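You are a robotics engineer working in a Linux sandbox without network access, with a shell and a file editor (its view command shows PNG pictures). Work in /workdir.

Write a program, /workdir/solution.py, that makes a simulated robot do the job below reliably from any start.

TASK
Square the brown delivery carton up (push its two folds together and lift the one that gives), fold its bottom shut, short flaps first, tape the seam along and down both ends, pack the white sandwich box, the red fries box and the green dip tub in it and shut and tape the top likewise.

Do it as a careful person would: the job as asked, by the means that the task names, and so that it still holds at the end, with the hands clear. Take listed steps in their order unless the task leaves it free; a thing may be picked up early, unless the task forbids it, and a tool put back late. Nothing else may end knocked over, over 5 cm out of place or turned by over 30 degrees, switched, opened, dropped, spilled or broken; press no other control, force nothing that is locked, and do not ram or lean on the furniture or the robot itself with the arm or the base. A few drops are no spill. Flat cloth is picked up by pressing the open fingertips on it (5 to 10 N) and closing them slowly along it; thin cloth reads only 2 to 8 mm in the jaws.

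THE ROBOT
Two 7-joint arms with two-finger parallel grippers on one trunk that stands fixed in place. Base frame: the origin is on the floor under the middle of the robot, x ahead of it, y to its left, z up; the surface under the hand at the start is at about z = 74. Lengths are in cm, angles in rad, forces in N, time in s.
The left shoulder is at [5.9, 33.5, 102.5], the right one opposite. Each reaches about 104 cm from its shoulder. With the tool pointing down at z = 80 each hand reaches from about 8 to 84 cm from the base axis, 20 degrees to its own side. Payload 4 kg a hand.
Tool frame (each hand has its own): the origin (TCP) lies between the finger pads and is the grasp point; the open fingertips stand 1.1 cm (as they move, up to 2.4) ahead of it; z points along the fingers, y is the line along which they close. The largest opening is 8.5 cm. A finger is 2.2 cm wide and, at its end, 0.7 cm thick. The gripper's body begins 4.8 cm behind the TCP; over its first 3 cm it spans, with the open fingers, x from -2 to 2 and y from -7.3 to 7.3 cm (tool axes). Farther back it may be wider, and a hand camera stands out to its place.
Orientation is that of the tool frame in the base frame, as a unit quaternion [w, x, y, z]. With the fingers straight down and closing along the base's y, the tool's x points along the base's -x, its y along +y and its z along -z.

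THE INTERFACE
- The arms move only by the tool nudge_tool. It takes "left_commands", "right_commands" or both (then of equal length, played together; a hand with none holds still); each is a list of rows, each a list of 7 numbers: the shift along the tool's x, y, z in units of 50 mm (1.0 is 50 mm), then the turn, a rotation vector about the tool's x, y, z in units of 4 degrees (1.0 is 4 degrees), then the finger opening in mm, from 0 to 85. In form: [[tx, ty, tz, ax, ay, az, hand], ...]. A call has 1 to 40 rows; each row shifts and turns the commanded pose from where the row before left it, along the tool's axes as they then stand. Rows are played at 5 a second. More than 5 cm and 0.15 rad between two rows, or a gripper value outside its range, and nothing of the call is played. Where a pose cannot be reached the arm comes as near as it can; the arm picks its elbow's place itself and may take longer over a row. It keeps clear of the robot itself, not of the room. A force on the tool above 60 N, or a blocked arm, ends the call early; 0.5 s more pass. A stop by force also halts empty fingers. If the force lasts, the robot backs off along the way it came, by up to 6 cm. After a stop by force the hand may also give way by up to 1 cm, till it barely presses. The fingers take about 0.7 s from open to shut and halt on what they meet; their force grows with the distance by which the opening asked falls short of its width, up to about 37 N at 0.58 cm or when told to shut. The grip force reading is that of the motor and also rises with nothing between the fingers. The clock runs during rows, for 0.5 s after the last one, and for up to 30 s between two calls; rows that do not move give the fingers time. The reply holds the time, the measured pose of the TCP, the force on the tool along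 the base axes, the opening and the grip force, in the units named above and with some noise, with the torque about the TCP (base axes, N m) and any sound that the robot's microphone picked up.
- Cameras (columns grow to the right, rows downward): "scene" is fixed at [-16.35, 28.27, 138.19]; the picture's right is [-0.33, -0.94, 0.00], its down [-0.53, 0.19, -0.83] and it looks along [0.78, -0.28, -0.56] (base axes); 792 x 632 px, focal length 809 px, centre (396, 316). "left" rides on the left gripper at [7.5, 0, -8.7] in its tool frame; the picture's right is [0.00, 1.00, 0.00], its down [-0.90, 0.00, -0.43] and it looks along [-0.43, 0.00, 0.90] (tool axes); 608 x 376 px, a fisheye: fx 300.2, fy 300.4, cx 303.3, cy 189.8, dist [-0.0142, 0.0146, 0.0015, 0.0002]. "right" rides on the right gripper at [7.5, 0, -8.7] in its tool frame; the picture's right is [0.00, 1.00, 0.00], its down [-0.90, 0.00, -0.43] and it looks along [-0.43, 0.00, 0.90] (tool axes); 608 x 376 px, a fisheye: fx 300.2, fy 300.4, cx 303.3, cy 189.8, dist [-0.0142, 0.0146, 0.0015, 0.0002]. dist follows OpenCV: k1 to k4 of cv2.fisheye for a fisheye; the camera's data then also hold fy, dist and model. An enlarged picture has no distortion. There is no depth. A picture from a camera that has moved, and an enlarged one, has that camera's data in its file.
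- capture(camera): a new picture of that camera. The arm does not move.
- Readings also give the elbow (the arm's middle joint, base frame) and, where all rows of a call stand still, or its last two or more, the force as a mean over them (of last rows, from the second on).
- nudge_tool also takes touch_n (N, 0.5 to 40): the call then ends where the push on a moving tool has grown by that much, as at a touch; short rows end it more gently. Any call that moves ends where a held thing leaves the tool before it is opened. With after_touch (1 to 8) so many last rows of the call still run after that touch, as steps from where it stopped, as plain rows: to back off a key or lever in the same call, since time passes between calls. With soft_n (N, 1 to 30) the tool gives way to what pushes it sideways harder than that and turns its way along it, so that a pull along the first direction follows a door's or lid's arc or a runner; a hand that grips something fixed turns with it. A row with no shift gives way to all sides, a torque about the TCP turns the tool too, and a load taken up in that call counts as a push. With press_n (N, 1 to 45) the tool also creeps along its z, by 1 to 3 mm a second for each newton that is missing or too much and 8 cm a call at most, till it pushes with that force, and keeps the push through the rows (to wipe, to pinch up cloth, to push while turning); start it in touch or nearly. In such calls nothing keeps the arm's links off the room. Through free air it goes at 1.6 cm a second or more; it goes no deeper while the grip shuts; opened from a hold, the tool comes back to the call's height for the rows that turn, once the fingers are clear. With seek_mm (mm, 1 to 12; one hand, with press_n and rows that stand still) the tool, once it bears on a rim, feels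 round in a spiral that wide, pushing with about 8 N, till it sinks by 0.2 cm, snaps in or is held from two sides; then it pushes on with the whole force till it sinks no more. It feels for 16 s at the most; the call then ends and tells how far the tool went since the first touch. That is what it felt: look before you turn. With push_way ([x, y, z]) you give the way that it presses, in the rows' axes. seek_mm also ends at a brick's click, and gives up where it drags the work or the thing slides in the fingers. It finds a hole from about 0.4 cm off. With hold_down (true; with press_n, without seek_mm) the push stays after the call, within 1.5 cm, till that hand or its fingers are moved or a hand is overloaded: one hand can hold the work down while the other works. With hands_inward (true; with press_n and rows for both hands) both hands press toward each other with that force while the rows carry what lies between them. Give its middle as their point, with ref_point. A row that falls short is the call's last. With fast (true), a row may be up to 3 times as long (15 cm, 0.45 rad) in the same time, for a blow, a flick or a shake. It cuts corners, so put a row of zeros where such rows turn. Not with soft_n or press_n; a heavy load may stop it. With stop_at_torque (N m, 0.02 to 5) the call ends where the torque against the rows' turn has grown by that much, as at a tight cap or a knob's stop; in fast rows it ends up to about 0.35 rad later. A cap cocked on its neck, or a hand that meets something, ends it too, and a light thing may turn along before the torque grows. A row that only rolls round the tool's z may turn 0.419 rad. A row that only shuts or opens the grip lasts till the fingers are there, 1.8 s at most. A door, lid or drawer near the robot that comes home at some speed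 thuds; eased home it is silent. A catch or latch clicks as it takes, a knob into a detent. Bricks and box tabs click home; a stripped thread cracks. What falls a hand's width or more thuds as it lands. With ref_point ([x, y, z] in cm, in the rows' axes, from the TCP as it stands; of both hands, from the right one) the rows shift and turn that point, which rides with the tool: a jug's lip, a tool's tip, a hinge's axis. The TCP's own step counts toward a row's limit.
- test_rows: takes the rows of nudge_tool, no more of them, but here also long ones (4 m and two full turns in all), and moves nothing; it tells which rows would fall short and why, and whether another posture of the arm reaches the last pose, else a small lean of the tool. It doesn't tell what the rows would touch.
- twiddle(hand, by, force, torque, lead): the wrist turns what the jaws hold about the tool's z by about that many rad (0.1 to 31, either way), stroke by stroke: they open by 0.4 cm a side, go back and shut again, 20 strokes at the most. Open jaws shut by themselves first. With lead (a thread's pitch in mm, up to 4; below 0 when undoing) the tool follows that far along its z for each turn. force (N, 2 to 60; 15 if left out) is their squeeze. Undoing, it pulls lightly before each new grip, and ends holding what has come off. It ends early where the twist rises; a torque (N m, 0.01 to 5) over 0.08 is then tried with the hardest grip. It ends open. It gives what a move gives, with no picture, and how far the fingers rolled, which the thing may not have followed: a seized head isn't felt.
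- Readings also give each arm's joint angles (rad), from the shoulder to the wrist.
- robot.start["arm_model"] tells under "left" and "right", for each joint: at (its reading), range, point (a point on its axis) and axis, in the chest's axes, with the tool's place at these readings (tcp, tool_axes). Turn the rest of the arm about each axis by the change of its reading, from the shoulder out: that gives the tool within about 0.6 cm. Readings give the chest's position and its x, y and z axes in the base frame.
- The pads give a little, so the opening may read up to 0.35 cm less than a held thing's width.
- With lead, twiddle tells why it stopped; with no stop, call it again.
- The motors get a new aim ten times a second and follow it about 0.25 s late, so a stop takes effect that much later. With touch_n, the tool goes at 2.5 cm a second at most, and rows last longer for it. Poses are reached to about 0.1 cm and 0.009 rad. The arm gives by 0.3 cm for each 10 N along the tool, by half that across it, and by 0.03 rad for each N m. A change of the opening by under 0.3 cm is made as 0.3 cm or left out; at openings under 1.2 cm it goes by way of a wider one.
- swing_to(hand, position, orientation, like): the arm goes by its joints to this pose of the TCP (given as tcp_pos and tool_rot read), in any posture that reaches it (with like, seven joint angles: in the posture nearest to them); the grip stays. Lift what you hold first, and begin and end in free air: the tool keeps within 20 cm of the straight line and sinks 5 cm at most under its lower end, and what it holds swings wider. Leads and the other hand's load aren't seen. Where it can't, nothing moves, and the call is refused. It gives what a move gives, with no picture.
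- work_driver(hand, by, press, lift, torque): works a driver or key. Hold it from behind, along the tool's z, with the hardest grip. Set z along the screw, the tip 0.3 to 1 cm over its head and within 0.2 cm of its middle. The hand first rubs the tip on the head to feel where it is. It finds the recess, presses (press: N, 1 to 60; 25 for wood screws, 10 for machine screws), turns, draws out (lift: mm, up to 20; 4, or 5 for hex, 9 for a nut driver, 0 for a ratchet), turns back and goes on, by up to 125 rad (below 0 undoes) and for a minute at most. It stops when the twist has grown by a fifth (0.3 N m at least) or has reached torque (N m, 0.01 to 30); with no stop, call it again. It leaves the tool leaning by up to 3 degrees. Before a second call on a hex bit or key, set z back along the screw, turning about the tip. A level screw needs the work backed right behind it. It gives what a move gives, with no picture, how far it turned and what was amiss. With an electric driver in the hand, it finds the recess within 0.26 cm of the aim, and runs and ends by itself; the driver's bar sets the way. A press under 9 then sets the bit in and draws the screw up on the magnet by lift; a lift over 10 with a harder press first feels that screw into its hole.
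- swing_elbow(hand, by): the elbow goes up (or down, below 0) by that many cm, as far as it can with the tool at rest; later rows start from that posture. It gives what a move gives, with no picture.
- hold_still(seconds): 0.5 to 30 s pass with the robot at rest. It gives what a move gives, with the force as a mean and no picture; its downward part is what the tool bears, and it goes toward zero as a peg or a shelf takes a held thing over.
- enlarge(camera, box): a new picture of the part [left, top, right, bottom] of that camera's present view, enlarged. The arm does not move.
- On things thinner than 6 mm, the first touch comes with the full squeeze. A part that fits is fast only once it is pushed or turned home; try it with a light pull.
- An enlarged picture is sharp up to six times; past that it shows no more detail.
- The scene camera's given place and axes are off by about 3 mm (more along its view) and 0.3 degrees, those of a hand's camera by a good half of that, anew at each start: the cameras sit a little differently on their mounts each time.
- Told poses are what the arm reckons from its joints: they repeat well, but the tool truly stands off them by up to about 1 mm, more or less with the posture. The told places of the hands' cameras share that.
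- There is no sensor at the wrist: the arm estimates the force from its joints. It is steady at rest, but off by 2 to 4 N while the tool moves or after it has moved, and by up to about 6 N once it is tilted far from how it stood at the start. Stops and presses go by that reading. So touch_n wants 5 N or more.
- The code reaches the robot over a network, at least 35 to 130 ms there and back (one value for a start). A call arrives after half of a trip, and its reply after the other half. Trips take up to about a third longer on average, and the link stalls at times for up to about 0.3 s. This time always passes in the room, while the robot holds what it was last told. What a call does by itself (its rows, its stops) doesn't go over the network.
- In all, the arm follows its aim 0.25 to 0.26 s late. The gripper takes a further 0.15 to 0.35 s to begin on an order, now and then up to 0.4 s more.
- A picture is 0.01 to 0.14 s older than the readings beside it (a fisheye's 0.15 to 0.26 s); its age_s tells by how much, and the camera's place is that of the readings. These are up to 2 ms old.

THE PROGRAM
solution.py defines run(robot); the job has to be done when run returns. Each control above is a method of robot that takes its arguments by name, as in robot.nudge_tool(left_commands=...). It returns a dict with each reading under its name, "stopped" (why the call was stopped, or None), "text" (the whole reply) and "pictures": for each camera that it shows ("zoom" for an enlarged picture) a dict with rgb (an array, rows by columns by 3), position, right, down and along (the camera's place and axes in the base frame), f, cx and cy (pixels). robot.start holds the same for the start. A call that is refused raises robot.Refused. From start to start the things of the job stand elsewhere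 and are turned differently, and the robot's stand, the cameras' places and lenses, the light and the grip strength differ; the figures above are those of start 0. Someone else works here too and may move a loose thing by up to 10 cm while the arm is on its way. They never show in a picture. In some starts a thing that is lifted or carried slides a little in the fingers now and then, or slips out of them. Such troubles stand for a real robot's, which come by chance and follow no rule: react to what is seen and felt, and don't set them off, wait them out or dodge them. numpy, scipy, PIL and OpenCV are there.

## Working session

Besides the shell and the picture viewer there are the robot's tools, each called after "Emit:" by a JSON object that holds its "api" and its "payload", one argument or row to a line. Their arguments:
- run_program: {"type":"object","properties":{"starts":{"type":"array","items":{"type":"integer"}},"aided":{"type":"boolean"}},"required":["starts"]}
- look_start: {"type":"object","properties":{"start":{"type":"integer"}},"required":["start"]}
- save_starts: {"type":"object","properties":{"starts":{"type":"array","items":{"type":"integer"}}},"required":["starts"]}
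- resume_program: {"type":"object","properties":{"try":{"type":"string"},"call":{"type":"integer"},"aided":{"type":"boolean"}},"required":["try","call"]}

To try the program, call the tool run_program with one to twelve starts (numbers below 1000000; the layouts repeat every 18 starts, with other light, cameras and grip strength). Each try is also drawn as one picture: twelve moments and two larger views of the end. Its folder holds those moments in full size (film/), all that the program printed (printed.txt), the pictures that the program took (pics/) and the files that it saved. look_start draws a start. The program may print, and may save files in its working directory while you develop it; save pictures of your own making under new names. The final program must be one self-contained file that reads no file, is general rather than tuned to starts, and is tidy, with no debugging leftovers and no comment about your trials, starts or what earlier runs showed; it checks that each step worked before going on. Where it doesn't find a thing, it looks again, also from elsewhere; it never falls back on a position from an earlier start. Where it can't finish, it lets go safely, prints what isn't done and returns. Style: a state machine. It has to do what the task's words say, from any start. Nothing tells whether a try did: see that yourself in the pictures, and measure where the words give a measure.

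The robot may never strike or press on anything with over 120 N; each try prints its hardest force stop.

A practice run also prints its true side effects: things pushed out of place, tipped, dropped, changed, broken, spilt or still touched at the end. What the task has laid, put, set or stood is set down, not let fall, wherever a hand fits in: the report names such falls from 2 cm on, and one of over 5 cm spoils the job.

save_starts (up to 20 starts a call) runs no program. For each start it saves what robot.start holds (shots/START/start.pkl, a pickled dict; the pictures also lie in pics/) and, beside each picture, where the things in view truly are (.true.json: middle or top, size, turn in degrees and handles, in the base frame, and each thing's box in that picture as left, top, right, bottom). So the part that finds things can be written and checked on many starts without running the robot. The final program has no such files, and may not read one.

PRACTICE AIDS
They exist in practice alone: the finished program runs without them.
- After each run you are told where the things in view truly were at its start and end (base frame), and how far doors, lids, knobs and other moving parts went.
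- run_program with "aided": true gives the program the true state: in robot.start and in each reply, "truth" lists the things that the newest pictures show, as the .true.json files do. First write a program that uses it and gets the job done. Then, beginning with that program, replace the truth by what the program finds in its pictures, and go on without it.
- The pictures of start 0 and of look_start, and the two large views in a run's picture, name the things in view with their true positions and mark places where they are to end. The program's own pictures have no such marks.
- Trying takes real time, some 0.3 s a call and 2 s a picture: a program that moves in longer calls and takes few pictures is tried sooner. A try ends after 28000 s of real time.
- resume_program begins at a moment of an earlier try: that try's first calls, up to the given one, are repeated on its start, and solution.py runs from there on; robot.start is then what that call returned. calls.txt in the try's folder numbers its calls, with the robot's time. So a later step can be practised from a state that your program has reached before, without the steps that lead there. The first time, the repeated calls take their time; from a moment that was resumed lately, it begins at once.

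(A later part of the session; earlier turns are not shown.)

Emit:
{"api": "run_program", "payload": {
  "starts": [250,252,253,255,257,259,261,262,263,264,265,266],
  "aided": false
}}

```text
start 250: the program ran to its end; ended at 993 s after 461 calls; force stops 0; side effects: none; picture: runs/038_start250/film.png
truly, at the start (base frame, cm): brown delivery carton middle [60.8, -13.4, 74.2], turned -45.0 degrees; white sandwich box middle [44.3, 0.5, 77.3], turned -137.0 degrees; brown delivery carton inside top [57.7, -16.6, 82.8], turned -45.0 degrees; red fries box middle [38.1, 7.7, 77.2], turned -142.0 degrees; green dip tub middle [32.2, 14.5, 77.1], turned -139.0 degrees; brown delivery carton left bottom flap middle [52.0, -17.3, 74.9], turned to 0.0 degrees (shut 90.0, open 0.0); brown delivery carton front bottom flap middle [54.2, -20.1, 74.2], turned to 0.0 degrees (shut 90.0, open 0.0); brown delivery carton back bottom flap middle [66.2, -32.1, 75.2], turned to 0.0 degrees (shut 90.0, open 0.0); brown delivery carton left wall middle [58.3, -11.0, 74.9], turned to 2.0 degrees (shut 90.0, open 0.0); black order board middle [38.4, 7.3, 74.6], turned -139.0 degrees; brown delivery carton back wall middle [72.8, -25.4, 75.2], turned to 178.0 degrees (shut 90.0, open 0.0); brown delivery carton left top flap middle [64.7, -4.6, 74.9], turned to 0.0 degrees (shut 90.0, open 0.0); brown delivery carton front top flap middle [67.4, -6.8, 74.2], turned to 0.0 degrees (shut 90.0, open 0.0); brown delivery carton back top flap middle [79.5, -18.8, 75.2], turned to 0.0 degrees (shut 90.0, open 0.0); carton leaflet middle [93.0, 6.7, 87.3], turned -45.0 degrees
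truly, at the end (base frame, cm): brown delivery carton middle [72.0, -16.2, 79.2], turned -64.0 degrees; brown delivery carton back top flap middle [60.2, -21.9, 84.3], turned to 90.0 degrees (shut 90.0, open 0.0); brown delivery carton back wall middle [56.3, -23.8, 79.2], turned to 90.1 degrees (shut 90.0, open 0.0); brown delivery carton right top flap middle [67.6, -27.1, 83.9], turned to 90.0 degrees (shut 90.0, open 0.0); brown delivery carton right wall middle [69.4, -31.0, 79.2], turned to 89.9 degrees (shut 90.0, open 0.0)
truly, parts that move: brown delivery carton left bottom flap turns from 90 (shut) to 0 (open) degrees: 0 at the start, 0 to 128.4 on the way, 89.7 at the end; brown delivery carton front bottom flap turns from 90 (shut) to 0 (open) degrees: 0 at the start, 0 to 90.3 on the way, 90 at the end; brown delivery carton back bottom flap turns from 90 (shut) to 0 (open) degrees: 0 at the start, 0 to 90.3 on the way, 90 at the end; brown delivery carton left wall turns from 90 (shut) to 0 (open) degrees: 2 at the start, 2 to 135 on the way, 89.9 at the end; brown delivery carton back wall turns from 90 (shut) to 0 (open) degrees: 178 at the start, 45 to 178 on the way, 90.1 at the end; brown delivery carton left top flap turns from 90 (shut) to 0 (open) degrees: 0 at the start, 0 to 117.7 on the way, 90 at the end; brown delivery carton front top flap turns from 90 (shut) to 0 (open) degrees: 0 at the start, -0.3 to 90.3 on the way, 90.3 at the end; brown delivery carton back top flap turns from 90 (shut) to 0 (open) degrees: 0 at the start, -0.2 to 90.3 on the way, 90 at the end
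pack: the fingers do not get down beside the sandwich box
pack: the sandwich box stood too close to its neighbour
The carton is packed and taped.

start 252: the program ran to its end; ended at 538 s after 242 calls; force stops 0; side effects: none; picture: runs/038_start252/film.png
truly, at the start (base frame, cm): brown delivery carton middle [59.9, -4.4, 74.2], turned -61.0 degrees; white sandwich box middle [51.8, 20.3, 77.3], turned -159.0 degrees; brown delivery carton inside top [56.0, -6.5, 82.8], turned -61.0 degrees; red fries box middle [48.7, 29.2, 77.2], turned -164.0 degrees; green dip tub middle [45.8, 37.7, 77.1], turned -161.0 degrees; brown delivery carton left bottom flap middle [50.3, -5.7, 74.9], turned to 0.0 degrees (shut 90.0, open 0.0); brown delivery carton front bottom flap middle [51.7, -8.9, 74.2], turned to 0.0 degrees (shut 90.0, open 0.0); brown delivery carton left wall middle [58.2, -1.3, 74.9], turned to 2.0 degrees (shut 90.0, open 0.0); black order board middle [48.9, 28.8, 74.6], turned -161.0 degrees; brown delivery carton back bottom flap middle [60.0, -23.8, 75.2], turned to 0.0 degrees (shut 90.0, open 0.0); brown delivery carton back wall middle [68.2, -19.2, 75.2], turned to 178.0 degrees (shut 90.0, open 0.0); brown delivery carton left top flap middle [66.0, 3.1, 74.9], turned to 0.0 degrees (shut 90.0, open 0.0); brown delivery carton front top flap middle [68.1, 0.2, 74.2], turned to 0.0 degrees (shut 90.0, open 0.0); brown delivery carton right bottom flap middle [62.0, -26.6, 74.5], turned to -0.0 degrees (shut 90.0, open 0.0); brown delivery carton right wall middle [69.9, -22.3, 74.5], turned to 2.0 degrees (shut 90.0, open 0.0); brown delivery carton back top flap middle [76.4, -14.6, 75.2], turned to 0.0 degrees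 (shut 90.0, open 0.0)
truly, at the end (base frame, cm): brown delivery carton middle [56.4, -16.9, 87.6], turned -65.0 degrees; white sandwich box middle [51.8, 20.3, 77.3], turned -159.0 degrees; brown delivery carton inside top [64.3, -13.2, 92.1], turned -65.0 degrees; red fries box middle [48.7, 29.2, 77.2], turned -164.0 degrees; green dip tub middle [45.8, 37.7, 77.1], turned -161.0 degrees; brown delivery carton left bottom flap middle [61.0, -6.1, 92.3], turned to 90.0 degrees (shut 90.0, open 0.0); brown delivery carton left wall middle [59.2, -2.2, 87.6], turned to 89.7 degrees (shut 90.0, open 0.0); brown delivery carton back bottom flap middle [68.3, -11.5, 92.7], turned to 90.3 degrees (shut 90.0, open 0.0); brown delivery carton front bottom flap middle [60.4, -15.1, 92.7], turned to 90.2 degrees (shut 90.0, open 0.0); brown delivery carton back wall middle [72.2, -9.7, 87.6], turned to 90.3 degrees (shut 90.0, open 0.0); brown delivery carton left top flap middle [59.2, -2.2, 78.7], turned to 0.0 degrees (shut 90.0, open 0.0); brown delivery carton right bottom flap middle [67.6, -20.4, 92.3], turned to 90.0 degrees (shut 90.0, open 0.0); red tape gun middle [105.5, -37.1, 76.9], turned 109.0 degrees; brown delivery carton right wall middle [69.5, -24.3, 87.6], turned to 89.7 degrees (shut 90.0, open 0.0); brown delivery carton back top flap middle [72.1, -9.7, 78.3], turned to 1.5 degrees (shut 90.0, open 0.0); brown delivery carton front top flap middle [56.4, -16.9, 78.3], turned to -0.7 degrees (shut 90.0, open 0.0)
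truly, parts that move: brown delivery carton left bottom flap turns from 90 (shut) to 0 (open) degrees: 0 at the start, 0 to 129.2 on the way, 90 at the end; brown delivery carton front bottom flap turns from 90 (shut) to 0 (open) degrees: 0 at the start, -0.1 to 90.3 on the way, 90.2 at the end; brown delivery carton left wall turns from 90 (shut) to 0 (open) degrees: 2 at the start, 2 to 135 on the way, 89.7 at the end; brown delivery carton back bottom flap turns from 90 (shut) to 0 (open) degrees: 0 at the start, -0.1 to 90.3 on the way, 90.3 at the end; brown delivery carton back wall turns from 90 (shut) to 0 (open) degrees: 178 at the start, 45 to 178 on the way, 90.3 at the end; brown delivery carton left top flap turns from 90 (shut) to 0 (open) degrees: 0 at the start, 0 to 0 on the way, 0 at the end; brown delivery carton front top flap turns from 90 (shut) to 0 (open) degrees: 0 at the start, -0.9 to 0.9 on the way, -0.7 at the end; brown delivery carton right bottom flap turns from 90 (shut) to 0 (open) degrees: -0 at the start, -0 to 128.1 on the way, 90 at the end
return_gun: the tape gun slipped out of the fingers
push_gun: the right arm does not get there
push_gun: the right arm does not get there
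push_gun: the right arm does not get there
push_gun: the right arm does not get there
push_gun: the right arm does not get there
Not done: taping its bottom, packing it, taping its top

start 253: the program ran to its end; ended at 961 s after 450 calls; force stops 0; side effects: none; picture: runs/038_start253/film.png
truly, at the start (base frame, cm): brown delivery carton middle [62.9, -20.1, 74.2], turned -99.0 degrees; white sandwich box middle [80.8, 1.9, 77.3], turned 180.0 degrees; brown delivery carton inside top [58.5, -19.4, 82.8], turned -99.0 degrees; red fries box middle [81.2, 11.3, 77.2], turned 175.0 degrees; green dip tub middle [81.6, 20.3, 77.1], turned 178.0 degrees; brown delivery carton back bottom flap middle [50.9, -35.4, 75.2], turned to 0.0 degrees (shut 90.0, open 0.0); brown delivery carton front bottom flap middle [53.6, -18.6, 74.2], turned to 0.0 degrees (shut 90.0, open 0.0); brown delivery carton left bottom flap middle [54.6, -15.2, 74.9], turned to 0.0 degrees (shut 90.0, open 0.0); brown delivery carton right bottom flap middle [50.8, -38.9, 74.5], turned to -0.0 degrees (shut 90.0, open 0.0); brown delivery carton back wall middle [60.2, -36.9, 75.2], turned to 178.0 degrees (shut 90.0, open 0.0); brown delivery carton left wall middle [63.4, -16.6, 74.9], turned to 2.0 degrees (shut 90.0, open 0.0); brown delivery carton right wall middle [59.7, -40.4, 74.5], turned to 2.0 degrees (shut 90.0, open 0.0); brown delivery carton back top flap middle [69.5, -38.4, 75.2], turned to 0.0 degrees (shut 90.0, open 0.0); brown delivery carton front top flap middle [72.2, -21.6, 74.2], turned to 0.0 degrees (shut 90.0, open 0.0); brown delivery carton left top flap middle [72.3, -18.1, 74.9], turned to 0.0 degrees (shut 90.0, open 0.0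); brown delivery carton right top flap middle [68.5, -41.8, 74.5], turned to -0.0 degrees (shut 90.0, open 0.0)
truly, at the end (base frame, cm): brown delivery carton middle [69.6, -19.8, 79.2], turned -67.0 degrees; brown delivery carton back top flap middle [57.6, -24.9, 84.3], turned to 90.1 degrees (shut 90.0, open 0.0); brown delivery carton right top flap middle [64.7, -30.5, 83.9], turned to 90.0 degrees (shut 90.0, open 0.0); brown delivery carton back wall middle [53.6, -26.6, 79.2], turned to 90.2 degrees (shut 90.0, open 0.0); brown delivery carton right wall middle [66.4, -34.5, 79.2], turned to 89.8 degrees (shut 90.0, open 0.0); brown delivery carton front top flap middle [65.6, -21.5, 84.3], turned to 90.3 degrees (shut 90.0, open 0.0); brown delivery carton left top flap middle [58.5, -16.0, 83.9], turned to 90.0 degrees (shut 90.0, open 0.0)
truly, parts that move: brown delivery carton back bottom flap turns from 90 (shut) to 0 (open) degrees: 0 at the start, -0.1 to 90.3 on the way, 90 at the end; brown delivery carton front bottom flap turns from 90 (shut) to 0 (open) degrees: 0 at the start, 0 to 90.3 on the way, 90 at the end; brown delivery carton left bottom flap turns from 90 (shut) to 0 (open) degrees: 0 at the start, 0 to 130.2 on the way, 89.7 at the end; brown delivery carton right bottom flap turns from 90 (shut) to 0 (open) degrees: -0 at the start, -0 to 126.2 on the way, 89.7 at the end; brown delivery carton back wall turns from 90 (shut) to 0 (open) degrees: 178 at the start, 45 to 178 on the way, 90.2 at the end; brown delivery carton left wall turns from 90 (shut) to 0 (open) degrees: 2 at the start, 2 to 135 on the way, 89.8 at the end; brown delivery carton right wall turns from 90 (shut) to 0 (open) degrees: 2 at the start, 2 to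 135 on the way, 89.8 at the end; brown delivery carton back top flap turns from 90 (shut) to 0 (open) degrees: 0 at the start, -0.2 to 90.3 on the way, 90.1 at the end
The carton is packed and taped.

start 255: the program ran to its end; ended at 1114 s after 520 calls; force stops 0; side effects: none; picture: runs/038_start255/film.png
truly, at the start (base frame, cm): brown delivery carton middle [60.7, 1.3, 74.2], turned -44.0 degrees; white sandwich box middle [46.4, 18.7, 77.3], turned -130.0 degrees; brown delivery carton inside top [57.6, -1.9, 82.8], turned -44.0 degrees; red fries box middle [39.4, 25.1, 77.2], turned -135.0 degrees; green dip tub middle [32.7, 31.2, 77.1], turned -132.0 degrees; black order board middle [39.7, 24.7, 74.6], turned -132.0 degrees; brown delivery carton left bottom flap middle [51.9, -2.7, 74.9], turned to 0.0 degrees (shut 90.0, open 0.0); brown delivery carton front bottom flap middle [54.2, -5.4, 74.2], turned to 0.0 degrees (shut 90.0, open 0.0); brown delivery carton left wall middle [58.2, 3.8, 74.9], turned to 2.0 degrees (shut 90.0, open 0.0); brown delivery carton back bottom flap middle [66.3, -17.3, 75.2], turned to 0.0 degrees (shut 90.0, open 0.0); brown delivery carton left top flap middle [64.5, 10.2, 74.9], turned to 0.0 degrees (shut 90.0, open 0.0); brown delivery carton right bottom flap middle [69.1, -19.4, 74.5], turned to -0.0 degrees (shut 90.0, open 0.0); brown delivery carton back wall middle [72.9, -10.6, 75.2], turned to 178.0 degrees (shut 90.0, open 0.0); brown delivery carton front top flap middle [67.3, 8.0, 74.2], turned to 0.0 degrees (shut 90.0, open 0.0); brown delivery carton right wall middle [75.4, -13.0, 74.5], turned to 2.0 degrees (shut 90.0, open 0.0)
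truly, at the end (base frame, cm): brown delivery carton middle [73.8, -11.4, 79.2], turned -66.0 degrees; black order board middle [39.7, 24.7, 74.6], turned -132.0 degrees
truly, parts that move: brown delivery carton left bottom flap turns from 90 (shut) to 0 (open) degrees: 0 at the start, 0 to 125.6 on the way, 89.7 at the end; brown delivery carton front bottom flap turns from 90 (shut) to 0 (open) degrees: 0 at the start, -0.2 to 90.3 on the way, 90 at the end; brown delivery carton left wall turns from 90 (shut) to 0 (open) degrees: 2 at the start, 2 to 135 on the way, 89.9 at the end; brown delivery carton back bottom flap turns from 90 (shut) to 0 (open) degrees: 0 at the start, -0.1 to 90.3 on the way, 90 at the end; brown delivery carton left top flap turns from 90 (shut) to 0 (open) degrees: 0 at the start, 0 to 116.3 on the way, 90 at the end; brown delivery carton right bottom flap turns from 90 (shut) to 0 (open) degrees: -0 at the start, -0 to 132.1 on the way, 89.7 at the end; brown delivery carton back wall turns from 90 (shut) to 0 (open) degrees: 178 at the start, 45 to 178 on the way, 90.1 at the end; brown delivery carton front top flap turns from 90 (shut) to 0 (open) degrees: 0 at the start, -0.4 to 90.3 on the way, 90.3 at the end
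tape: the tape gun slipped out of the fingers
The carton is packed and taped.

start 257: the program ran to its end; ended at 623 s after 284 calls; force stops 0; side effects: none; picture: runs/038_start257/film.png
truly, at the start (base frame, cm): brown delivery carton middle [60.3, -16.5, 74.2], turned -33.0 degrees; white sandwich box middle [47.6, 7.3, 77.3], turned -112.0 degrees; brown delivery carton inside top [57.9, -20.3, 82.8], turned -33.0 degrees; red fries box middle [38.9, 11.1, 77.2], turned -117.0 degrees; green dip tub middle [30.7, 14.7, 77.1], turned -114.0 degrees; black order board middle [39.4, 10.9, 74.6], turned -114.0 degrees; brown delivery carton left top flap middle [62.3, -7.1, 74.9], turned to 0.0 degrees (shut 90.0, open 0.0); brown delivery carton left bottom flap middle [52.5, -22.2, 74.9], turned to 0.0 degrees (shut 90.0, open 0.0); brown delivery carton front top flap middle [65.4, -8.6, 74.2], turned to 0.0 degrees (shut 90.0, open 0.0); brown delivery carton front bottom flap middle [55.3, -24.4, 74.2], turned to 0.0 degrees (shut 90.0, open 0.0); brown delivery carton left wall middle [57.4, -14.6, 74.9], turned to 2.0 degrees (shut 90.0, open 0.0); brown delivery carton back bottom flap middle [69.5, -33.6, 75.2], turned to 0.0 degrees (shut 90.0, open 0.0); brown delivery carton right bottom flap middle [72.7, -35.2, 74.5], turned to -0.0 degrees (shut 90.0, open 0.0); brown delivery carton back wall middle [74.6, -25.7, 75.2], turned to 178.0 degrees (shut 90.0, open 0.0); carton leaflet middle [93.1, 7.0, 87.3], turned -37.0 degrees; brown delivery carton right wall middle [77.6, -27.6, 74.5], turned to 2.0 degrees (shut 90.0, open 0.0)
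truly, at the end (base frame, cm): brown delivery carton middle [70.4, -16.4, 79.2], turned -66.0 degrees; white sandwich box middle [57.8, -4.1, 76.8], turned -140.0 degrees; brown delivery carton inside top [62.5, -20.0, 74.8], turned -66.0 degrees; red fries box middle [38.9, 11.1, 77.2], turned -117.0 degrees; green dip tub middle [30.7, 14.7, 77.1], turned -114.0 degrees; brown delivery carton left top flap middle [57.5, -8.9, 88.2], turned to 0.2 degrees (shut 90.0, open 0.0); brown delivery carton back top flap middle [54.7, -23.5, 88.6], turned to 1.1 degrees (shut 90.0, open 0.0); tower sandwich leaflet middle [41.3, 78.0, 118.3], turned -45.0 degrees; brown delivery carton left wall middle [57.5, -8.9, 79.2], turned to 89.8 degrees (shut 90.0, open 0.0); brown delivery carton back wall middle [54.6, -23.5, 79.2], turned to 90.2 degrees (shut 90.0, open 0.0); brown delivery carton front top flap middle [70.4, -16.4, 88.6], turned to -0.2 degrees (shut 90.0, open 0.0); brown delivery carton right top flap middle [67.5, -31.0, 88.2], turned to 0.8 degrees (shut 90.0, open 0.0); brown delivery carton left bottom flap middle [59.3, -12.8, 74.6], turned to 89.9 degrees (shut 90.0, open 0.0); brown delivery carton back bottom flap middle [58.5, -21.8, 74.2], turned to 90.1 degrees (shut 90.0, open 0.0); roller grill leaflet middle [41.3, 78.0, 87.3], turned -45.0 degrees; black order board middle [39.4, 10.9, 74.6], turned -114.0 degrees
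truly, parts that move: brown delivery carton left top flap turns from 90 (shut) to 0 (open) degrees: 0 at the start, 0 to 0.2 on the way, 0.2 at the end; brown delivery carton left bottom flap turns from 90 (shut) to 0 (open) degrees: 0 at the start, 0 to 129.6 on the way, 89.9 at the end; brown delivery carton front top flap turns from 90 (shut) to 0 (open) degrees: 0 at the start, -0.6 to 1.2 on the way, -0.2 at the end; brown delivery carton front bottom flap turns from 90 (shut) to 0 (open) degrees: 0 at the start, 0 to 90.3 on the way, 90.1 at the end; brown delivery carton left wall turns from 90 (shut) to 0 (open) degrees: 2 at the start, 2 to 135 on the way, 89.8 at the end; brown delivery carton back bottom flap turns from 90 (shut) to 0 (open) degrees: 0 at the start, 0 to 90.3 on the way, 90.1 at the end; brown delivery carton right bottom flap turns from 90 (shut) to 0 (open) degrees: -0 at the start, -0 to 126.8 on the way, 89.9 at the end; brown delivery carton back wall turns from 90 (shut) to 0 (open) degrees: 178 at the start, 45 to 178 on the way, 90.2 at the end
pack: the sandwich box slipped out of the fingers
locate_food: the sandwich box is not to be seen
locate_food: the sandwich box is not to be seen
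locate_food: the sandwich box is not to be seen
locate_food: the sandwich box is not to be seen
locate_food: the sandwich box is not to be seen
Not done: packing it, taping its top

start 259: the program ran to its end; ended at 966 s after 461 calls; force stops 0; side effects: none; picture: runs/038_start259/film.png
truly, at the start (base frame, cm): brown delivery carton middle [60.8, -15.5, 74.2], turned -100.0 degrees; white sandwich box middle [87.9, 13.3, 77.3], turned -89.0 degrees; brown delivery carton inside top [56.4, -14.8, 82.8], turned -100.0 degrees; red fries box middle [78.4, 13.5, 77.2], turned -94.0 degrees; green dip tub middle [69.4, 13.7, 77.1], turned -91.0 degrees; brown delivery carton front bottom flap middle [51.5, -13.9, 74.2], turned to 0.0 degrees (shut 90.0, open 0.0); brown delivery carton left bottom flap middle [52.5, -10.5, 74.9], turned to 0.0 degrees (shut 90.0, open 0.0); brown delivery carton back bottom flap middle [48.6, -30.6, 75.2], turned to 0.0 degrees (shut 90.0, open 0.0); brown delivery carton right bottom flap middle [48.4, -34.2, 74.5], turned to -0.0 degrees (shut 90.0, open 0.0); brown delivery carton left wall middle [61.4, -12.1, 74.9], turned to 2.0 degrees (shut 90.0, open 0.0); brown delivery carton back wall middle [57.8, -32.3, 75.2], turned to 178.0 degrees (shut 90.0, open 0.0); black order board middle [78.9, 13.5, 74.6], turned -91.0 degrees; brown delivery carton right wall middle [57.2, -35.8, 74.5], turned to 2.0 degrees (shut 90.0, open 0.0); brown delivery carton left top flap middle [70.3, -13.6, 74.9], turned to 0.0 degrees (shut 90.0, open 0.0); brown delivery carton front top flap middle [70.0, -17.2, 74.2], turned to 0.0 degrees (shut 90.0, open 0.0); brown delivery carton back top flap middle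 [67.1, -33.9, 75.2], turned to 0.0 degrees (shut 90.0, open 0.0)
truly, at the end (base frame, cm): brown delivery carton middle [69.9, -19.0, 79.2], turned -66.0 degrees; brown delivery carton back top flap middle [58.0, -24.3, 84.3], turned to 90.0 degrees (shut 90.0, open 0.0); brown delivery carton right top flap middle [65.1, -29.7, 83.9], turned to 90.0 degrees (shut 90.0, open 0.0); brown delivery carton back wall middle [54.0, -26.0, 79.2], turned to 90.5 degrees (shut 90.0, open 0.0); brown delivery carton right wall middle [66.8, -33.7, 79.2], turned to 89.5 degrees (shut 90.0, open 0.0); brown delivery carton front top flap middle [65.9, -20.7, 84.3], turned to 90.3 degrees (shut 90.0, open 0.0)
truly, parts that move: brown delivery carton front bottom flap turns from 90 (shut) to 0 (open) degrees: 0 at the start, 0 to 90.3 on the way, 90 at the end; brown delivery carton left bottom flap turns from 90 (shut) to 0 (open) degrees: 0 at the start, 0 to 127.7 on the way, 89.7 at the end; brown delivery carton back bottom flap turns from 90 (shut) to 0 (open) degrees: 0 at the start, -0.2 to 90.3 on the way, 90 at the end; brown delivery carton right bottom flap turns from 90 (shut) to 0 (open) degrees: -0 at the start, -0 to 130.6 on the way, 89.7 at the end; brown delivery carton left wall turns from 90 (shut) to 0 (open) degrees: 2 at the start, 2 to 135 on the way, 89.5 at the end; brown delivery carton back wall turns from 90 (shut) to 0 (open) degrees: 178 at the start, 45 to 178 on the way, 90.5 at the end; brown delivery carton right wall turns from 90 (shut) to 0 (open) degrees: 2 at the start, 2 to 93.1 on the way, 89.5 at the end; brown delivery carton left top flap turns from 90 (shut) to 0 (open) degrees: 0 at the start, 0 to 117.3 on the way, 90 at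 the end
The carton is packed and taped.

start 261: the program ran to its end; ended at 956 s after 443 calls; force stops 0; side effects: none; picture: runs/038_start261/film.png
truly, at the start (base frame, cm): brown delivery carton middle [67.9, -21.5, 74.2], turned -101.0 degrees; white sandwich box middle [75.4, 18.4, 77.3], turned 15.0 degrees; brown delivery carton inside top [63.5, -20.7, 82.8], turned -101.0 degrees; red fries box middle [77.5, 9.2, 77.2], turned 10.0 degrees; green dip tub middle [79.6, 0.4, 77.1], turned 13.0 degrees; brown delivery carton back bottom flap middle [55.5, -36.4, 75.2], turned to 0.0 degrees (shut 90.0, open 0.0); brown delivery carton front bottom flap middle [58.7, -19.7, 74.2], turned to 0.0 degrees (shut 90.0, open 0.0); brown delivery carton right bottom flap middle [55.2, -39.9, 74.5], turned to -0.0 degrees (shut 90.0, open 0.0); brown delivery carton left bottom flap middle [59.8, -16.4, 74.9], turned to 0.0 degrees (shut 90.0, open 0.0); black order board middle [77.4, 9.7, 74.6], turned 13.0 degrees; brown delivery carton back wall middle [64.7, -38.2, 75.2], turned to 178.0 degrees (shut 90.0, open 0.0); brown delivery carton right wall middle [64.0, -41.7, 74.5], turned to 2.0 degrees (shut 90.0, open 0.0); brown delivery carton left wall middle [68.6, -18.1, 74.9], turned to 2.0 degrees (shut 90.0, open 0.0); brown delivery carton back top flap middle [73.9, -40.0, 75.2], turned to 0.0 degrees (shut 90.0, open 0.0); brown delivery carton front top flap middle [77.1, -23.3, 74.2], turned to 0.0 degrees (shut 90.0, open 0.0); brown delivery carton right top flap middle [72.8, -43.4, 74.5], turned to -0.0 degrees (shut 90.0, open 0.0)
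truly, at the end (base frame, cm): brown delivery carton middle [69.8, -19.5, 79.2], turned -66.0 degrees; brown delivery carton back top flap middle [57.9, -24.8, 84.3], turned to 90.0 degrees (shut 90.0, open 0.0); brown delivery carton right top flap middle [65.1, -30.2, 83.9], turned to 90.0 degrees (shut 90.0, open 0.0); brown delivery carton back wall middle [53.9, -26.5, 79.2], turned to 90.1 degrees (shut 90.0, open 0.0); brown delivery carton right wall middle [66.8, -34.1, 79.2], turned to 89.9 degrees (shut 90.0, open 0.0); brown delivery carton front top flap middle [65.9, -21.2, 84.3], turned to 90.3 degrees (shut 90.0, open 0.0); brown delivery carton left top flap middle [58.7, -15.8, 83.9], turned to 90.0 degrees (shut 90.0, open 0.0)
truly, parts that move: brown delivery carton back bottom flap turns from 90 (shut) to 0 (open) degrees: 0 at the start, -0.2 to 90.3 on the way, 90 at the end; brown delivery carton front bottom flap turns from 90 (shut) to 0 (open) degrees: 0 at the start, -0.2 to 90.3 on the way, 90 at the end; brown delivery carton right bottom flap turns from 90 (shut) to 0 (open) degrees: -0 at the start, -0 to 128 on the way, 89.7 at the end; brown delivery carton left bottom flap turns from 90 (shut) to 0 (open) degrees: 0 at the start, 0 to 129.6 on the way, 89.7 at the end; brown delivery carton back wall turns from 90 (shut) to 0 (open) degrees: 178 at the start, 45 to 178 on the way, 90.1 at the end; brown delivery carton right wall turns from 90 (shut) to 0 (open) degrees: 2 at the start, 2 to 93.3 on the way, 89.9 at the end; brown delivery carton left wall turns from 90 (shut) to 0 (open) degrees: 2 at the start, 2 to 135 on the way, 89.9 at the end; brown delivery carton back top flap turns from 90 (shut) to 0 (open) degrees: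 0 at the start, -0.4 to 90.3 on the way, 90 at the end
The carton is packed and taped.

start 262: the program ran to its end; ended at 895 s after 421 calls; force stops 0; side effects: none; picture: runs/038_start262/film.png
truly, at the start (base frame, cm): brown delivery carton middle [61.5, -12.9, 74.2], turned -55.0 degrees; white sandwich box middle [58.1, 19.7, 77.3], turned -103.0 degrees; brown delivery carton inside top [57.8, -15.5, 82.8], turned -55.0 degrees; red fries box middle [48.9, 22.1, 77.2], turned -108.0 degrees; green dip tub middle [40.2, 24.4, 77.1], turned -105.0 degrees; brown delivery carton left bottom flap middle [52.1, -15.2, 74.9], turned to 0.0 degrees (shut 90.0, open 0.0); brown delivery carton front bottom flap middle [53.8, -18.3, 74.2], turned to 0.0 degrees (shut 90.0, open 0.0); brown delivery carton left wall middle [59.5, -10.1, 74.9], turned to 2.0 degrees (shut 90.0, open 0.0); brown delivery carton back bottom flap middle [63.5, -32.2, 75.2], turned to 0.0 degrees (shut 90.0, open 0.0); black order board middle [49.4, 22.0, 74.6], turned -105.0 degrees; brown delivery carton back wall middle [71.2, -26.9, 75.2], turned to 178.0 degrees (shut 90.0, open 0.0); brown delivery carton left top flap middle [66.8, -4.9, 74.9], turned to 0.0 degrees (shut 90.0, open 0.0); brown delivery carton front top flap middle [69.2, -7.6, 74.2], turned to 0.0 degrees (shut 90.0, open 0.0); brown delivery carton back top flap middle [78.9, -21.5, 75.2], turned to 0.0 degrees (shut 90.0, open 0.0)
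truly, at the end (base frame, cm): brown delivery carton middle [72.4, -14.7, 79.2], turned -64.0 degrees; brown delivery carton back top flap middle [60.6, -20.4, 84.3], turned to 90.0 degrees (shut 90.0, open 0.0); brown delivery carton back wall middle [56.7, -22.3, 79.2], turned to 90.3 degrees (shut 90.0, open 0.0); brown delivery carton right top flap middle [67.9, -25.6, 83.9], turned to 90.0 degrees (shut 90.0, open 0.0); black order board middle [49.4, 22.0, 74.6], turned -105.0 degrees
truly, parts that move: brown delivery carton left bottom flap turns from 90 (shut) to 0 (open) degrees: 0 at the start, 0 to 127.1 on the way, 89.7 at the end; brown delivery carton front bottom flap turns from 90 (shut) to 0 (open) degrees: 0 at the start, 0 to 90.3 on the way, 90 at the end; brown delivery carton left wall turns from 90 (shut) to 0 (open) degrees: 2 at the start, 2 to 135 on the way, 89.7 at the end; brown delivery carton back bottom flap turns from 90 (shut) to 0 (open) degrees: 0 at the start, -0.2 to 90.3 on the way, 90 at the end; brown delivery carton back wall turns from 90 (shut) to 0 (open) degrees: 178 at the start, 45 to 178 on the way, 90.3 at the end; brown delivery carton left top flap turns from 90 (shut) to 0 (open) degrees: 0 at the start, 0 to 117.4 on the way, 90 at the end; brown delivery carton front top flap turns from 90 (shut) to 0 (open) degrees: 0 at the start, -0.8 to 90.3 on the way, 90.3 at the end; brown delivery carton back top flap turns from 90 (shut) to 0 (open) degrees: 0 at the start, -0.2 to 90.3 on the way, 90 at the end
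The carton is packed and taped.

start 263: the program ran to its end; ended at 610 s after 292 calls; force stops 0; side effects: none; picture: runs/038_start263/film.png
truly, at the start (base frame, cm): brown delivery carton middle [64.5, -12.7, 74.2], turned -57.0 degrees; white sandwich box middle [45.7, 17.7, 77.3], turned 111.0 degrees; brown delivery carton inside top [60.7, -15.2, 82.8], turned -57.0 degrees; red fries box middle [54.7, 20.8, 77.2], turned 106.0 degrees; green dip tub middle [63.2, 23.7, 77.1], turned 109.0 degrees; brown delivery carton left bottom flap middle [55.0, -14.7, 74.9], turned to 0.0 degrees (shut 90.0, open 0.0); brown delivery carton front bottom flap middle [56.6, -17.9, 74.2], turned to 0.0 degrees (shut 90.0, open 0.0); black order board middle [54.2, 20.6, 74.6], turned 109.0 degrees; brown delivery carton left wall middle [62.5, -9.8, 74.9], turned to 2.0 degrees (shut 90.0, open 0.0); brown delivery carton back bottom flap middle [66.0, -32.1, 75.2], turned to 0.0 degrees (shut 90.0, open 0.0); brown delivery carton right bottom flap middle [68.2, -34.8, 74.5], turned to -0.0 degrees (shut 90.0, open 0.0); brown delivery carton back wall middle [73.8, -26.9, 75.2], turned to 178.0 degrees (shut 90.0, open 0.0); brown delivery carton left top flap middle [70.0, -4.9, 74.9], turned to 0.0 degrees (shut 90.0, open 0.0); brown delivery carton front top flap middle [72.3, -7.6, 74.2], turned to 0.0 degrees (shut 90.0, open 0.0); brown delivery carton right wall middle [75.7, -29.9, 74.5], turned to 2.0 degrees (shut 90.0, open 0.0); brown delivery carton back top flap middle [81.6, -21.8, 75.2], turned to 0.0 degrees (shut 90.0, open 0.0)
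truly, at the end (base frame, cm): brown delivery carton middle [73.6, -11.4, 79.2], turned -65.0 degrees; white sandwich box middle [62.7, -8.6, 76.9], turned 23.0 degrees; green dip tub middle [93.3, -15.5, 76.3], turned -139.0 degrees; brown delivery carton right top flap middle [70.7, -26.0, 88.2], turned to 1.5 degrees (shut 90.0, open 0.0); carton leaflet middle [96.1, 9.2, 87.3], turned -42.0 degrees; brown delivery carton front top flap middle [73.6, -11.3, 88.6], turned to -0.5 degrees (shut 90.0, open 0.0); brown delivery carton back top flap middle [57.8, -18.7, 88.6], turned to -0.5 degrees (shut 90.0, open 0.0); brown delivery carton right wall middle [70.8, -26.1, 79.2], turned to 89.8 degrees (shut 90.0, open 0.0); brown delivery carton back wall middle [57.8, -18.6, 79.2], turned to 90.2 degrees (shut 90.0, open 0.0); brown delivery carton left top flap middle [60.6, -4.0, 88.2], turned to 0.6 degrees (shut 90.0, open 0.0); brown delivery carton back bottom flap middle [61.7, -16.8, 74.2], turned to 90.1 degrees (shut 90.0, open 0.0); brown delivery carton front bottom flap middle [69.7, -13.2, 74.2], turned to 90.1 degrees (shut 90.0, open 0.0); brown delivery carton left wall middle [60.6, -3.9, 79.2], turned to 89.8 degrees (shut 90.0, open 0.0); red tape gun middle [92.0, -36.5, 76.9], turned 14.0 degrees; brown delivery carton left bottom flap middle [62.4, -7.8, 74.5], turned to 89.8 degrees (shut 90.0, open 0.0)
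truly, parts that move: brown delivery carton left bottom flap turns from 90 (shut) to 0 (open) degrees: 0 at the start, 0 to 129.8 on the way, 89.8 at the end; brown delivery carton front bottom flap turns from 90 (shut) to 0 (open) degrees: 0 at the start, -0.2 to 90.3 on the way, 90.1 at the end; brown delivery carton left wall turns from 90 (shut) to 0 (open) degrees: 2 at the start, 2 to 135 on the way, 89.8 at the end; brown delivery carton back bottom flap turns from 90 (shut) to 0 (open) degrees: 0 at the start, 0 to 90.3 on the way, 90.1 at the end; brown delivery carton right bottom flap turns from 90 (shut) to 0 (open) degrees: -0 at the start, -0 to 127.4 on the way, 89.8 at the end; brown delivery carton back wall turns from 90 (shut) to 0 (open) degrees: 178 at the start, 45 to 178 on the way, 90.2 at the end; brown delivery carton left top flap turns from 90 (shut) to 0 (open) degrees: 0 at the start, 0 to 0.6 on the way, 0.6 at the end; brown delivery carton front top flap turns from 90 (shut) to 0 (open) degrees: 0 at the start, -1.5 to 1 on the way, -0.5 at the end
pack: the dip tub slipped out of the fingers
pack: the left hand does not reach the dip tub
pack: the left hand does not reach the dip tub
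pack: the left hand does not reach the dip tub
pack: the left hand does not reach the dip tub
Not done: packing it, taping its top

start 264: the program ran to its end; ended at 1119 s after 524 calls; force stops 0; side effects: none; picture: runs/038_start264/film.png
truly, at the start (base frame, cm): brown delivery carton middle [58.5, -17.5, 74.2], turned -90.0 degrees; white sandwich box middle [61.9, 16.9, 77.3], turned 70.0 degrees; brown delivery carton inside top [54.0, -17.5, 82.8], turned -90.0 degrees; red fries box middle [70.8, 13.4, 77.2], turned 65.0 degrees; green dip tub middle [79.1, 10.1, 77.1], turned 68.0 degrees; brown delivery carton back bottom flap middle [49.1, -34.5, 75.2], turned to 0.0 degrees (shut 90.0, open 0.0); brown delivery carton front bottom flap middle [49.1, -17.5, 74.2], turned to 0.0 degrees (shut 90.0, open 0.0); brown delivery carton back wall middle [58.5, -34.5, 75.2], turned to 178.0 degrees (shut 90.0, open 0.0); brown delivery carton left bottom flap middle [49.5, -14.0, 74.9], turned to 0.0 degrees (shut 90.0, open 0.0); brown delivery carton left wall middle [58.5, -14.0, 74.9], turned to 2.0 degrees (shut 90.0, open 0.0); brown delivery carton back top flap middle [67.9, -34.5, 75.2], turned to 0.0 degrees (shut 90.0, open 0.0); black order board middle [70.3, 13.6, 74.6], turned 68.0 degrees; brown delivery carton front top flap middle [67.9, -17.5, 74.2], turned to 0.0 degrees (shut 90.0, open 0.0); brown delivery carton left top flap middle [67.5, -14.0, 74.9], turned to 0.0 degrees (shut 90.0, open 0.0); red tape gun middle [62.5, -59.0, 76.9], turned 0.0 degrees
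truly, at the end (base frame, cm): brown delivery carton middle [66.0, -21.8, 79.2], turned -66.0 degrees; brown delivery carton back top flap middle [54.1, -27.2, 84.3], turned to 90.1 degrees (shut 90.0, open 0.0); brown delivery carton right top flap middle [61.3, -32.6, 83.9], turned to 90.0 degrees (shut 90.0, open 0.0); brown delivery carton back wall middle [50.2, -29.0, 79.2], turned to 90.1 degrees (shut 90.0, open 0.0); brown delivery carton right wall middle [63.1, -36.5, 79.2], turned to 89.9 degrees (shut 90.0, open 0.0); brown delivery carton front top flap middle [62.1, -23.6, 84.3], turned to 90.3 degrees (shut 90.0, open 0.0); brown delivery carton left top flap middle [54.8, -18.3, 83.9], turned to 90.0 degrees (shut 90.0, open 0.0); red tape gun middle [62.6, -59.0, 76.9], turned 0.0 degrees
truly, parts that move: brown delivery carton back bottom flap turns from 90 (shut) to 0 (open) degrees: 0 at the start, -0.1 to 90.3 on the way, 90 at the end; brown delivery carton front bottom flap turns from 90 (shut) to 0 (open) degrees: 0 at the start, -0.1 to 90.3 on the way, 90 at the end; brown delivery carton back wall turns from 90 (shut) to 0 (open) degrees: 178 at the start, 45 to 178 on the way, 90.1 at the end; brown delivery carton left bottom flap turns from 90 (shut) to 0 (open) degrees: 0 at the start, 0 to 125.8 on the way, 89.7 at the end; brown delivery carton left wall turns from 90 (shut) to 0 (open) degrees: 2 at the start, 2 to 135 on the way, 89.9 at the end; brown delivery carton back top flap turns from 90 (shut) to 0 (open) degrees: 0 at the start, -0.2 to 90.3 on the way, 90.1 at the end; brown delivery carton front top flap turns from 90 (shut) to 0 (open) degrees: 0 at the start, -0.2 to 90.3 on the way, 90.3 at the end; brown delivery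 carton left top flap turns from 90 (shut) to 0 (open) degrees: 0 at the start, 0 to 116.3 on the way, 90 at the end
inspect: the tape does not cover the seam and both ends
The carton is packed and taped.

start 265: the program ran to its end; ended at 914 s after 415 calls; force stops 0; side effects: none; picture: runs/038_start265/film.png
truly, at the start (base frame, cm): brown delivery carton middle [60.8, -13.4, 74.2], turned -45.0 degrees; white sandwich box middle [51.3, 15.2, 77.3], turned -43.0 degrees; brown delivery carton inside top [57.7, -16.6, 82.8], turned -45.0 degrees; red fries box middle [44.5, 8.5, 77.2], turned -48.0 degrees; green dip tub middle [38.2, 2.1, 77.1], turned -45.0 degrees; brown delivery carton left bottom flap middle [52.0, -17.3, 74.9], turned to 0.0 degrees (shut 90.0, open 0.0); brown delivery carton front bottom flap middle [54.2, -20.1, 74.2], turned to 0.0 degrees (shut 90.0, open 0.0); black order board middle [44.9, 8.8, 74.6], turned -45.0 degrees; brown delivery carton back bottom flap middle [66.2, -32.1, 75.2], turned to 0.0 degrees (shut 90.0, open 0.0); brown delivery carton left wall middle [58.3, -11.0, 74.9], turned to 2.0 degrees (shut 90.0, open 0.0); brown delivery carton right bottom flap middle [68.9, -34.3, 74.5], turned to -0.0 degrees (shut 90.0, open 0.0); brown delivery carton back wall middle [72.8, -25.5, 75.2], turned to 178.0 degrees (shut 90.0, open 0.0); brown delivery carton right wall middle [75.3, -28.0, 74.5], turned to 2.0 degrees (shut 90.0, open 0.0); brown delivery carton left top flap middle [64.7, -4.6, 74.9], turned to 0.0 degrees (shut 90.0, open 0.0); brown delivery carton front top flap middle [67.4, -6.8, 74.2], turned to 0.0 degrees (shut 90.0, open 0.0); brown delivery carton back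 top flap middle [79.5, -18.8, 75.2], turned to 0.0 degrees (shut 90.0, open 0.0)
truly, at the end (base frame, cm): brown delivery carton middle [72.0, -16.6, 79.2], turned -65.0 degrees; roller grill leaflet middle [41.3, 78.0, 87.3], turned -45.0 degrees; brown delivery carton back top flap middle [60.2, -22.3, 84.3], turned to 90.0 degrees (shut 90.0, open 0.0); brown delivery carton back wall middle [56.3, -24.1, 79.2], turned to 90.2 degrees (shut 90.0, open 0.0); brown delivery carton right top flap middle [67.5, -27.5, 83.9], turned to 90.0 degrees (shut 90.0, open 0.0); brown delivery carton right wall middle [69.3, -31.4, 79.2], turned to 89.8 degrees (shut 90.0, open 0.0)
truly, parts that move: brown delivery carton left bottom flap turns from 90 (shut) to 0 (open) degrees: 0 at the start, 0 to 131.7 on the way, 89.7 at the end; brown delivery carton front bottom flap turns from 90 (shut) to 0 (open) degrees: 0 at the start, 0 to 90.3 on the way, 90 at the end; brown delivery carton back bottom flap turns from 90 (shut) to 0 (open) degrees: 0 at the start, 0 to 90.3 on the way, 90 at the end; brown delivery carton left wall turns from 90 (shut) to 0 (open) degrees: 2 at the start, 2 to 135 on the way, 89.8 at the end; brown delivery carton right bottom flap turns from 90 (shut) to 0 (open) degrees: -0 at the start, -0 to 125.3 on the way, 89.7 at the end; brown delivery carton back wall turns from 90 (shut) to 0 (open) degrees: 178 at the start, 45 to 178 on the way, 90.2 at the end; brown delivery carton right wall turns from 90 (shut) to 0 (open) degrees: 2 at the start, 2 to 129.1 on the way, 89.8 at the end; brown delivery carton left top flap turns from 90 (shut) to 0 (open) degrees: 0 at the start, 0 to 117.3 on the way, 90 at the end
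The carton is packed and taped.

start 266: the program ran to its end; ended at 952 s after 444 calls; force stops 0; side effects: none; picture: runs/038_start266/film.png
truly, at the start (base frame, cm): brown delivery carton middle [63.5, -22.5, 74.2], turned -90.0 degrees; white sandwich box middle [79.0, 22.5, 77.3], turned 2.0 degrees; brown delivery carton inside top [59.0, -22.5, 82.8], turned -90.0 degrees; red fries box middle [79.0, 13.0, 77.2], turned -3.0 degrees; green dip tub middle [79.0, 4.0, 77.1], turned 0.0 degrees; brown delivery carton back bottom flap middle [54.1, -39.5, 75.2], turned to 0.0 degrees (shut 90.0, open 0.0); brown delivery carton back wall middle [63.5, -39.5, 75.2], turned to 178.0 degrees (shut 90.0, open 0.0); brown delivery carton right bottom flap middle [54.5, -43.0, 74.5], turned to -0.0 degrees (shut 90.0, open 0.0); brown delivery carton right wall middle [63.5, -43.0, 74.5], turned to 2.0 degrees (shut 90.0, open 0.0); brown delivery carton back top flap middle [72.9, -39.5, 75.2], turned to 0.0 degrees (shut 90.0, open 0.0); brown delivery carton right top flap middle [72.5, -43.0, 74.5], turned to -0.0 degrees (shut 90.0, open 0.0); brown delivery carton front bottom flap middle [54.1, -22.5, 74.2], turned to 0.0 degrees (shut 90.0, open 0.0); brown delivery carton left bottom flap middle [54.5, -19.0, 74.9], turned to 0.0 degrees (shut 90.0, open 0.0); brown delivery carton left wall middle [63.5, -19.0, 74.9], turned to 2.0 degrees (shut 90.0, open 0.0); brown delivery carton front top flap middle [72.9, -22.5, 74.2], turned to 0.0 degrees (shut 90.0, open 0.0); red tape gun middle [67.5, -64.0, 76.9], turned 0.0 degrees
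truly, at the end (base frame, cm): brown delivery carton middle [69.5, -20.0, 79.2], turned -66.0 degrees; brown delivery carton back top flap middle [57.6, -25.3, 84.3], turned to 90.0 degrees (shut 90.0, open 0.0); brown delivery carton right top flap middle [64.7, -30.7, 83.9], turned to 90.0 degrees (shut 90.0, open 0.0); brown delivery carton back wall middle [53.6, -27.0, 79.2], turned to 90.1 degrees (shut 90.0, open 0.0); brown delivery carton right wall middle [66.5, -34.7, 79.2], turned to 89.9 degrees (shut 90.0, open 0.0); brown delivery carton front top flap middle [65.6, -21.7, 84.3], turned to 90.3 degrees (shut 90.0, open 0.0); brown delivery carton left top flap middle [58.4, -16.3, 83.9], turned to 90.0 degrees (shut 90.0, open 0.0)
truly, parts that move: brown delivery carton back bottom flap turns from 90 (shut) to 0 (open) degrees: 0 at the start, -0.3 to 90.3 on the way, 90 at the end; brown delivery carton back wall turns from 90 (shut) to 0 (open) degrees: 178 at the start, 45 to 178 on the way, 90.1 at the end; brown delivery carton right bottom flap turns from 90 (shut) to 0 (open) degrees: -0 at the start, -0 to 127.7 on the way, 89.7 at the end; brown delivery carton right wall turns from 90 (shut) to 0 (open) degrees: 2 at the start, 2 to 93.4 on the way, 89.9 at the end; brown delivery carton back top flap turns from 90 (shut) to 0 (open) degrees: 0 at the start, -0.1 to 90.3 on the way, 90 at the end; brown delivery carton right top flap turns from 90 (shut) to 0 (open) degrees: -0 at the start, -0 to 117.4 on the way, 90 at the end; brown delivery carton front bottom flap turns from 90 (shut) to 0 (open) degrees: 0 at the start, -0.2 to 90.3 on the way, 90 at the end; brown delivery carton left bottom flap turns from 90 (shut) to 0 (open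) degrees: 0 at the start, 0 to 129 on the way, 89.7 at the end
The carton is packed and taped.
```

```bash
cd /workdir && cp solution.py tmp/solution_038.py && ls runs/038_start263 && ls runs/038_start263/pics | wc -l && head -5 runs/038_start263/calls.txt | cut -c1-300 && tail -30 runs/038_start263/calls.txt | cut -c1-260
```

```text
calls.txt
film
film.png
pics
printed.txt
solution.py
172
1 0.1 s capture
2 0.5 s capture
3 0.8 s capture
4 15.5 s nudge_tool
5 20.2 s swing_to
263 558.8 s nudge_tool
264 560.0 s nudge_tool
265 562.2 s nudge_tool
266 564.6 s nudge_tool
267 564.7 s capture
268 565.0 s capture
269 565.3 s capture
270 569.6 s nudge_tool
271 571.9 s swing_to
272 576.2 s swing_to
273 578.8 s swing_to
274 581.1 s nudge_tool
275 581.2 s capture
276 581.5 s capture
277 581.8 s capture
278 584.9 s nudge_tool
279 586.3 s nudge_tool
280 587.7 s nudge_tool
281 589.1 s nudge_tool
282 590.5 s nudge_tool
283 594.0 s nudge_tool
284 595.4 s nudge_tool
285 596.9 s nudge_tool
286 597.9 s nudge_tool
287 601.3 s nudge_tool
288 602.7 s nudge_tool
289 604.1 s nudge_tool
290 607.6 s nudge_tool
291 609.0 s nudge_tool
292 610.4 s nudge_tool
```

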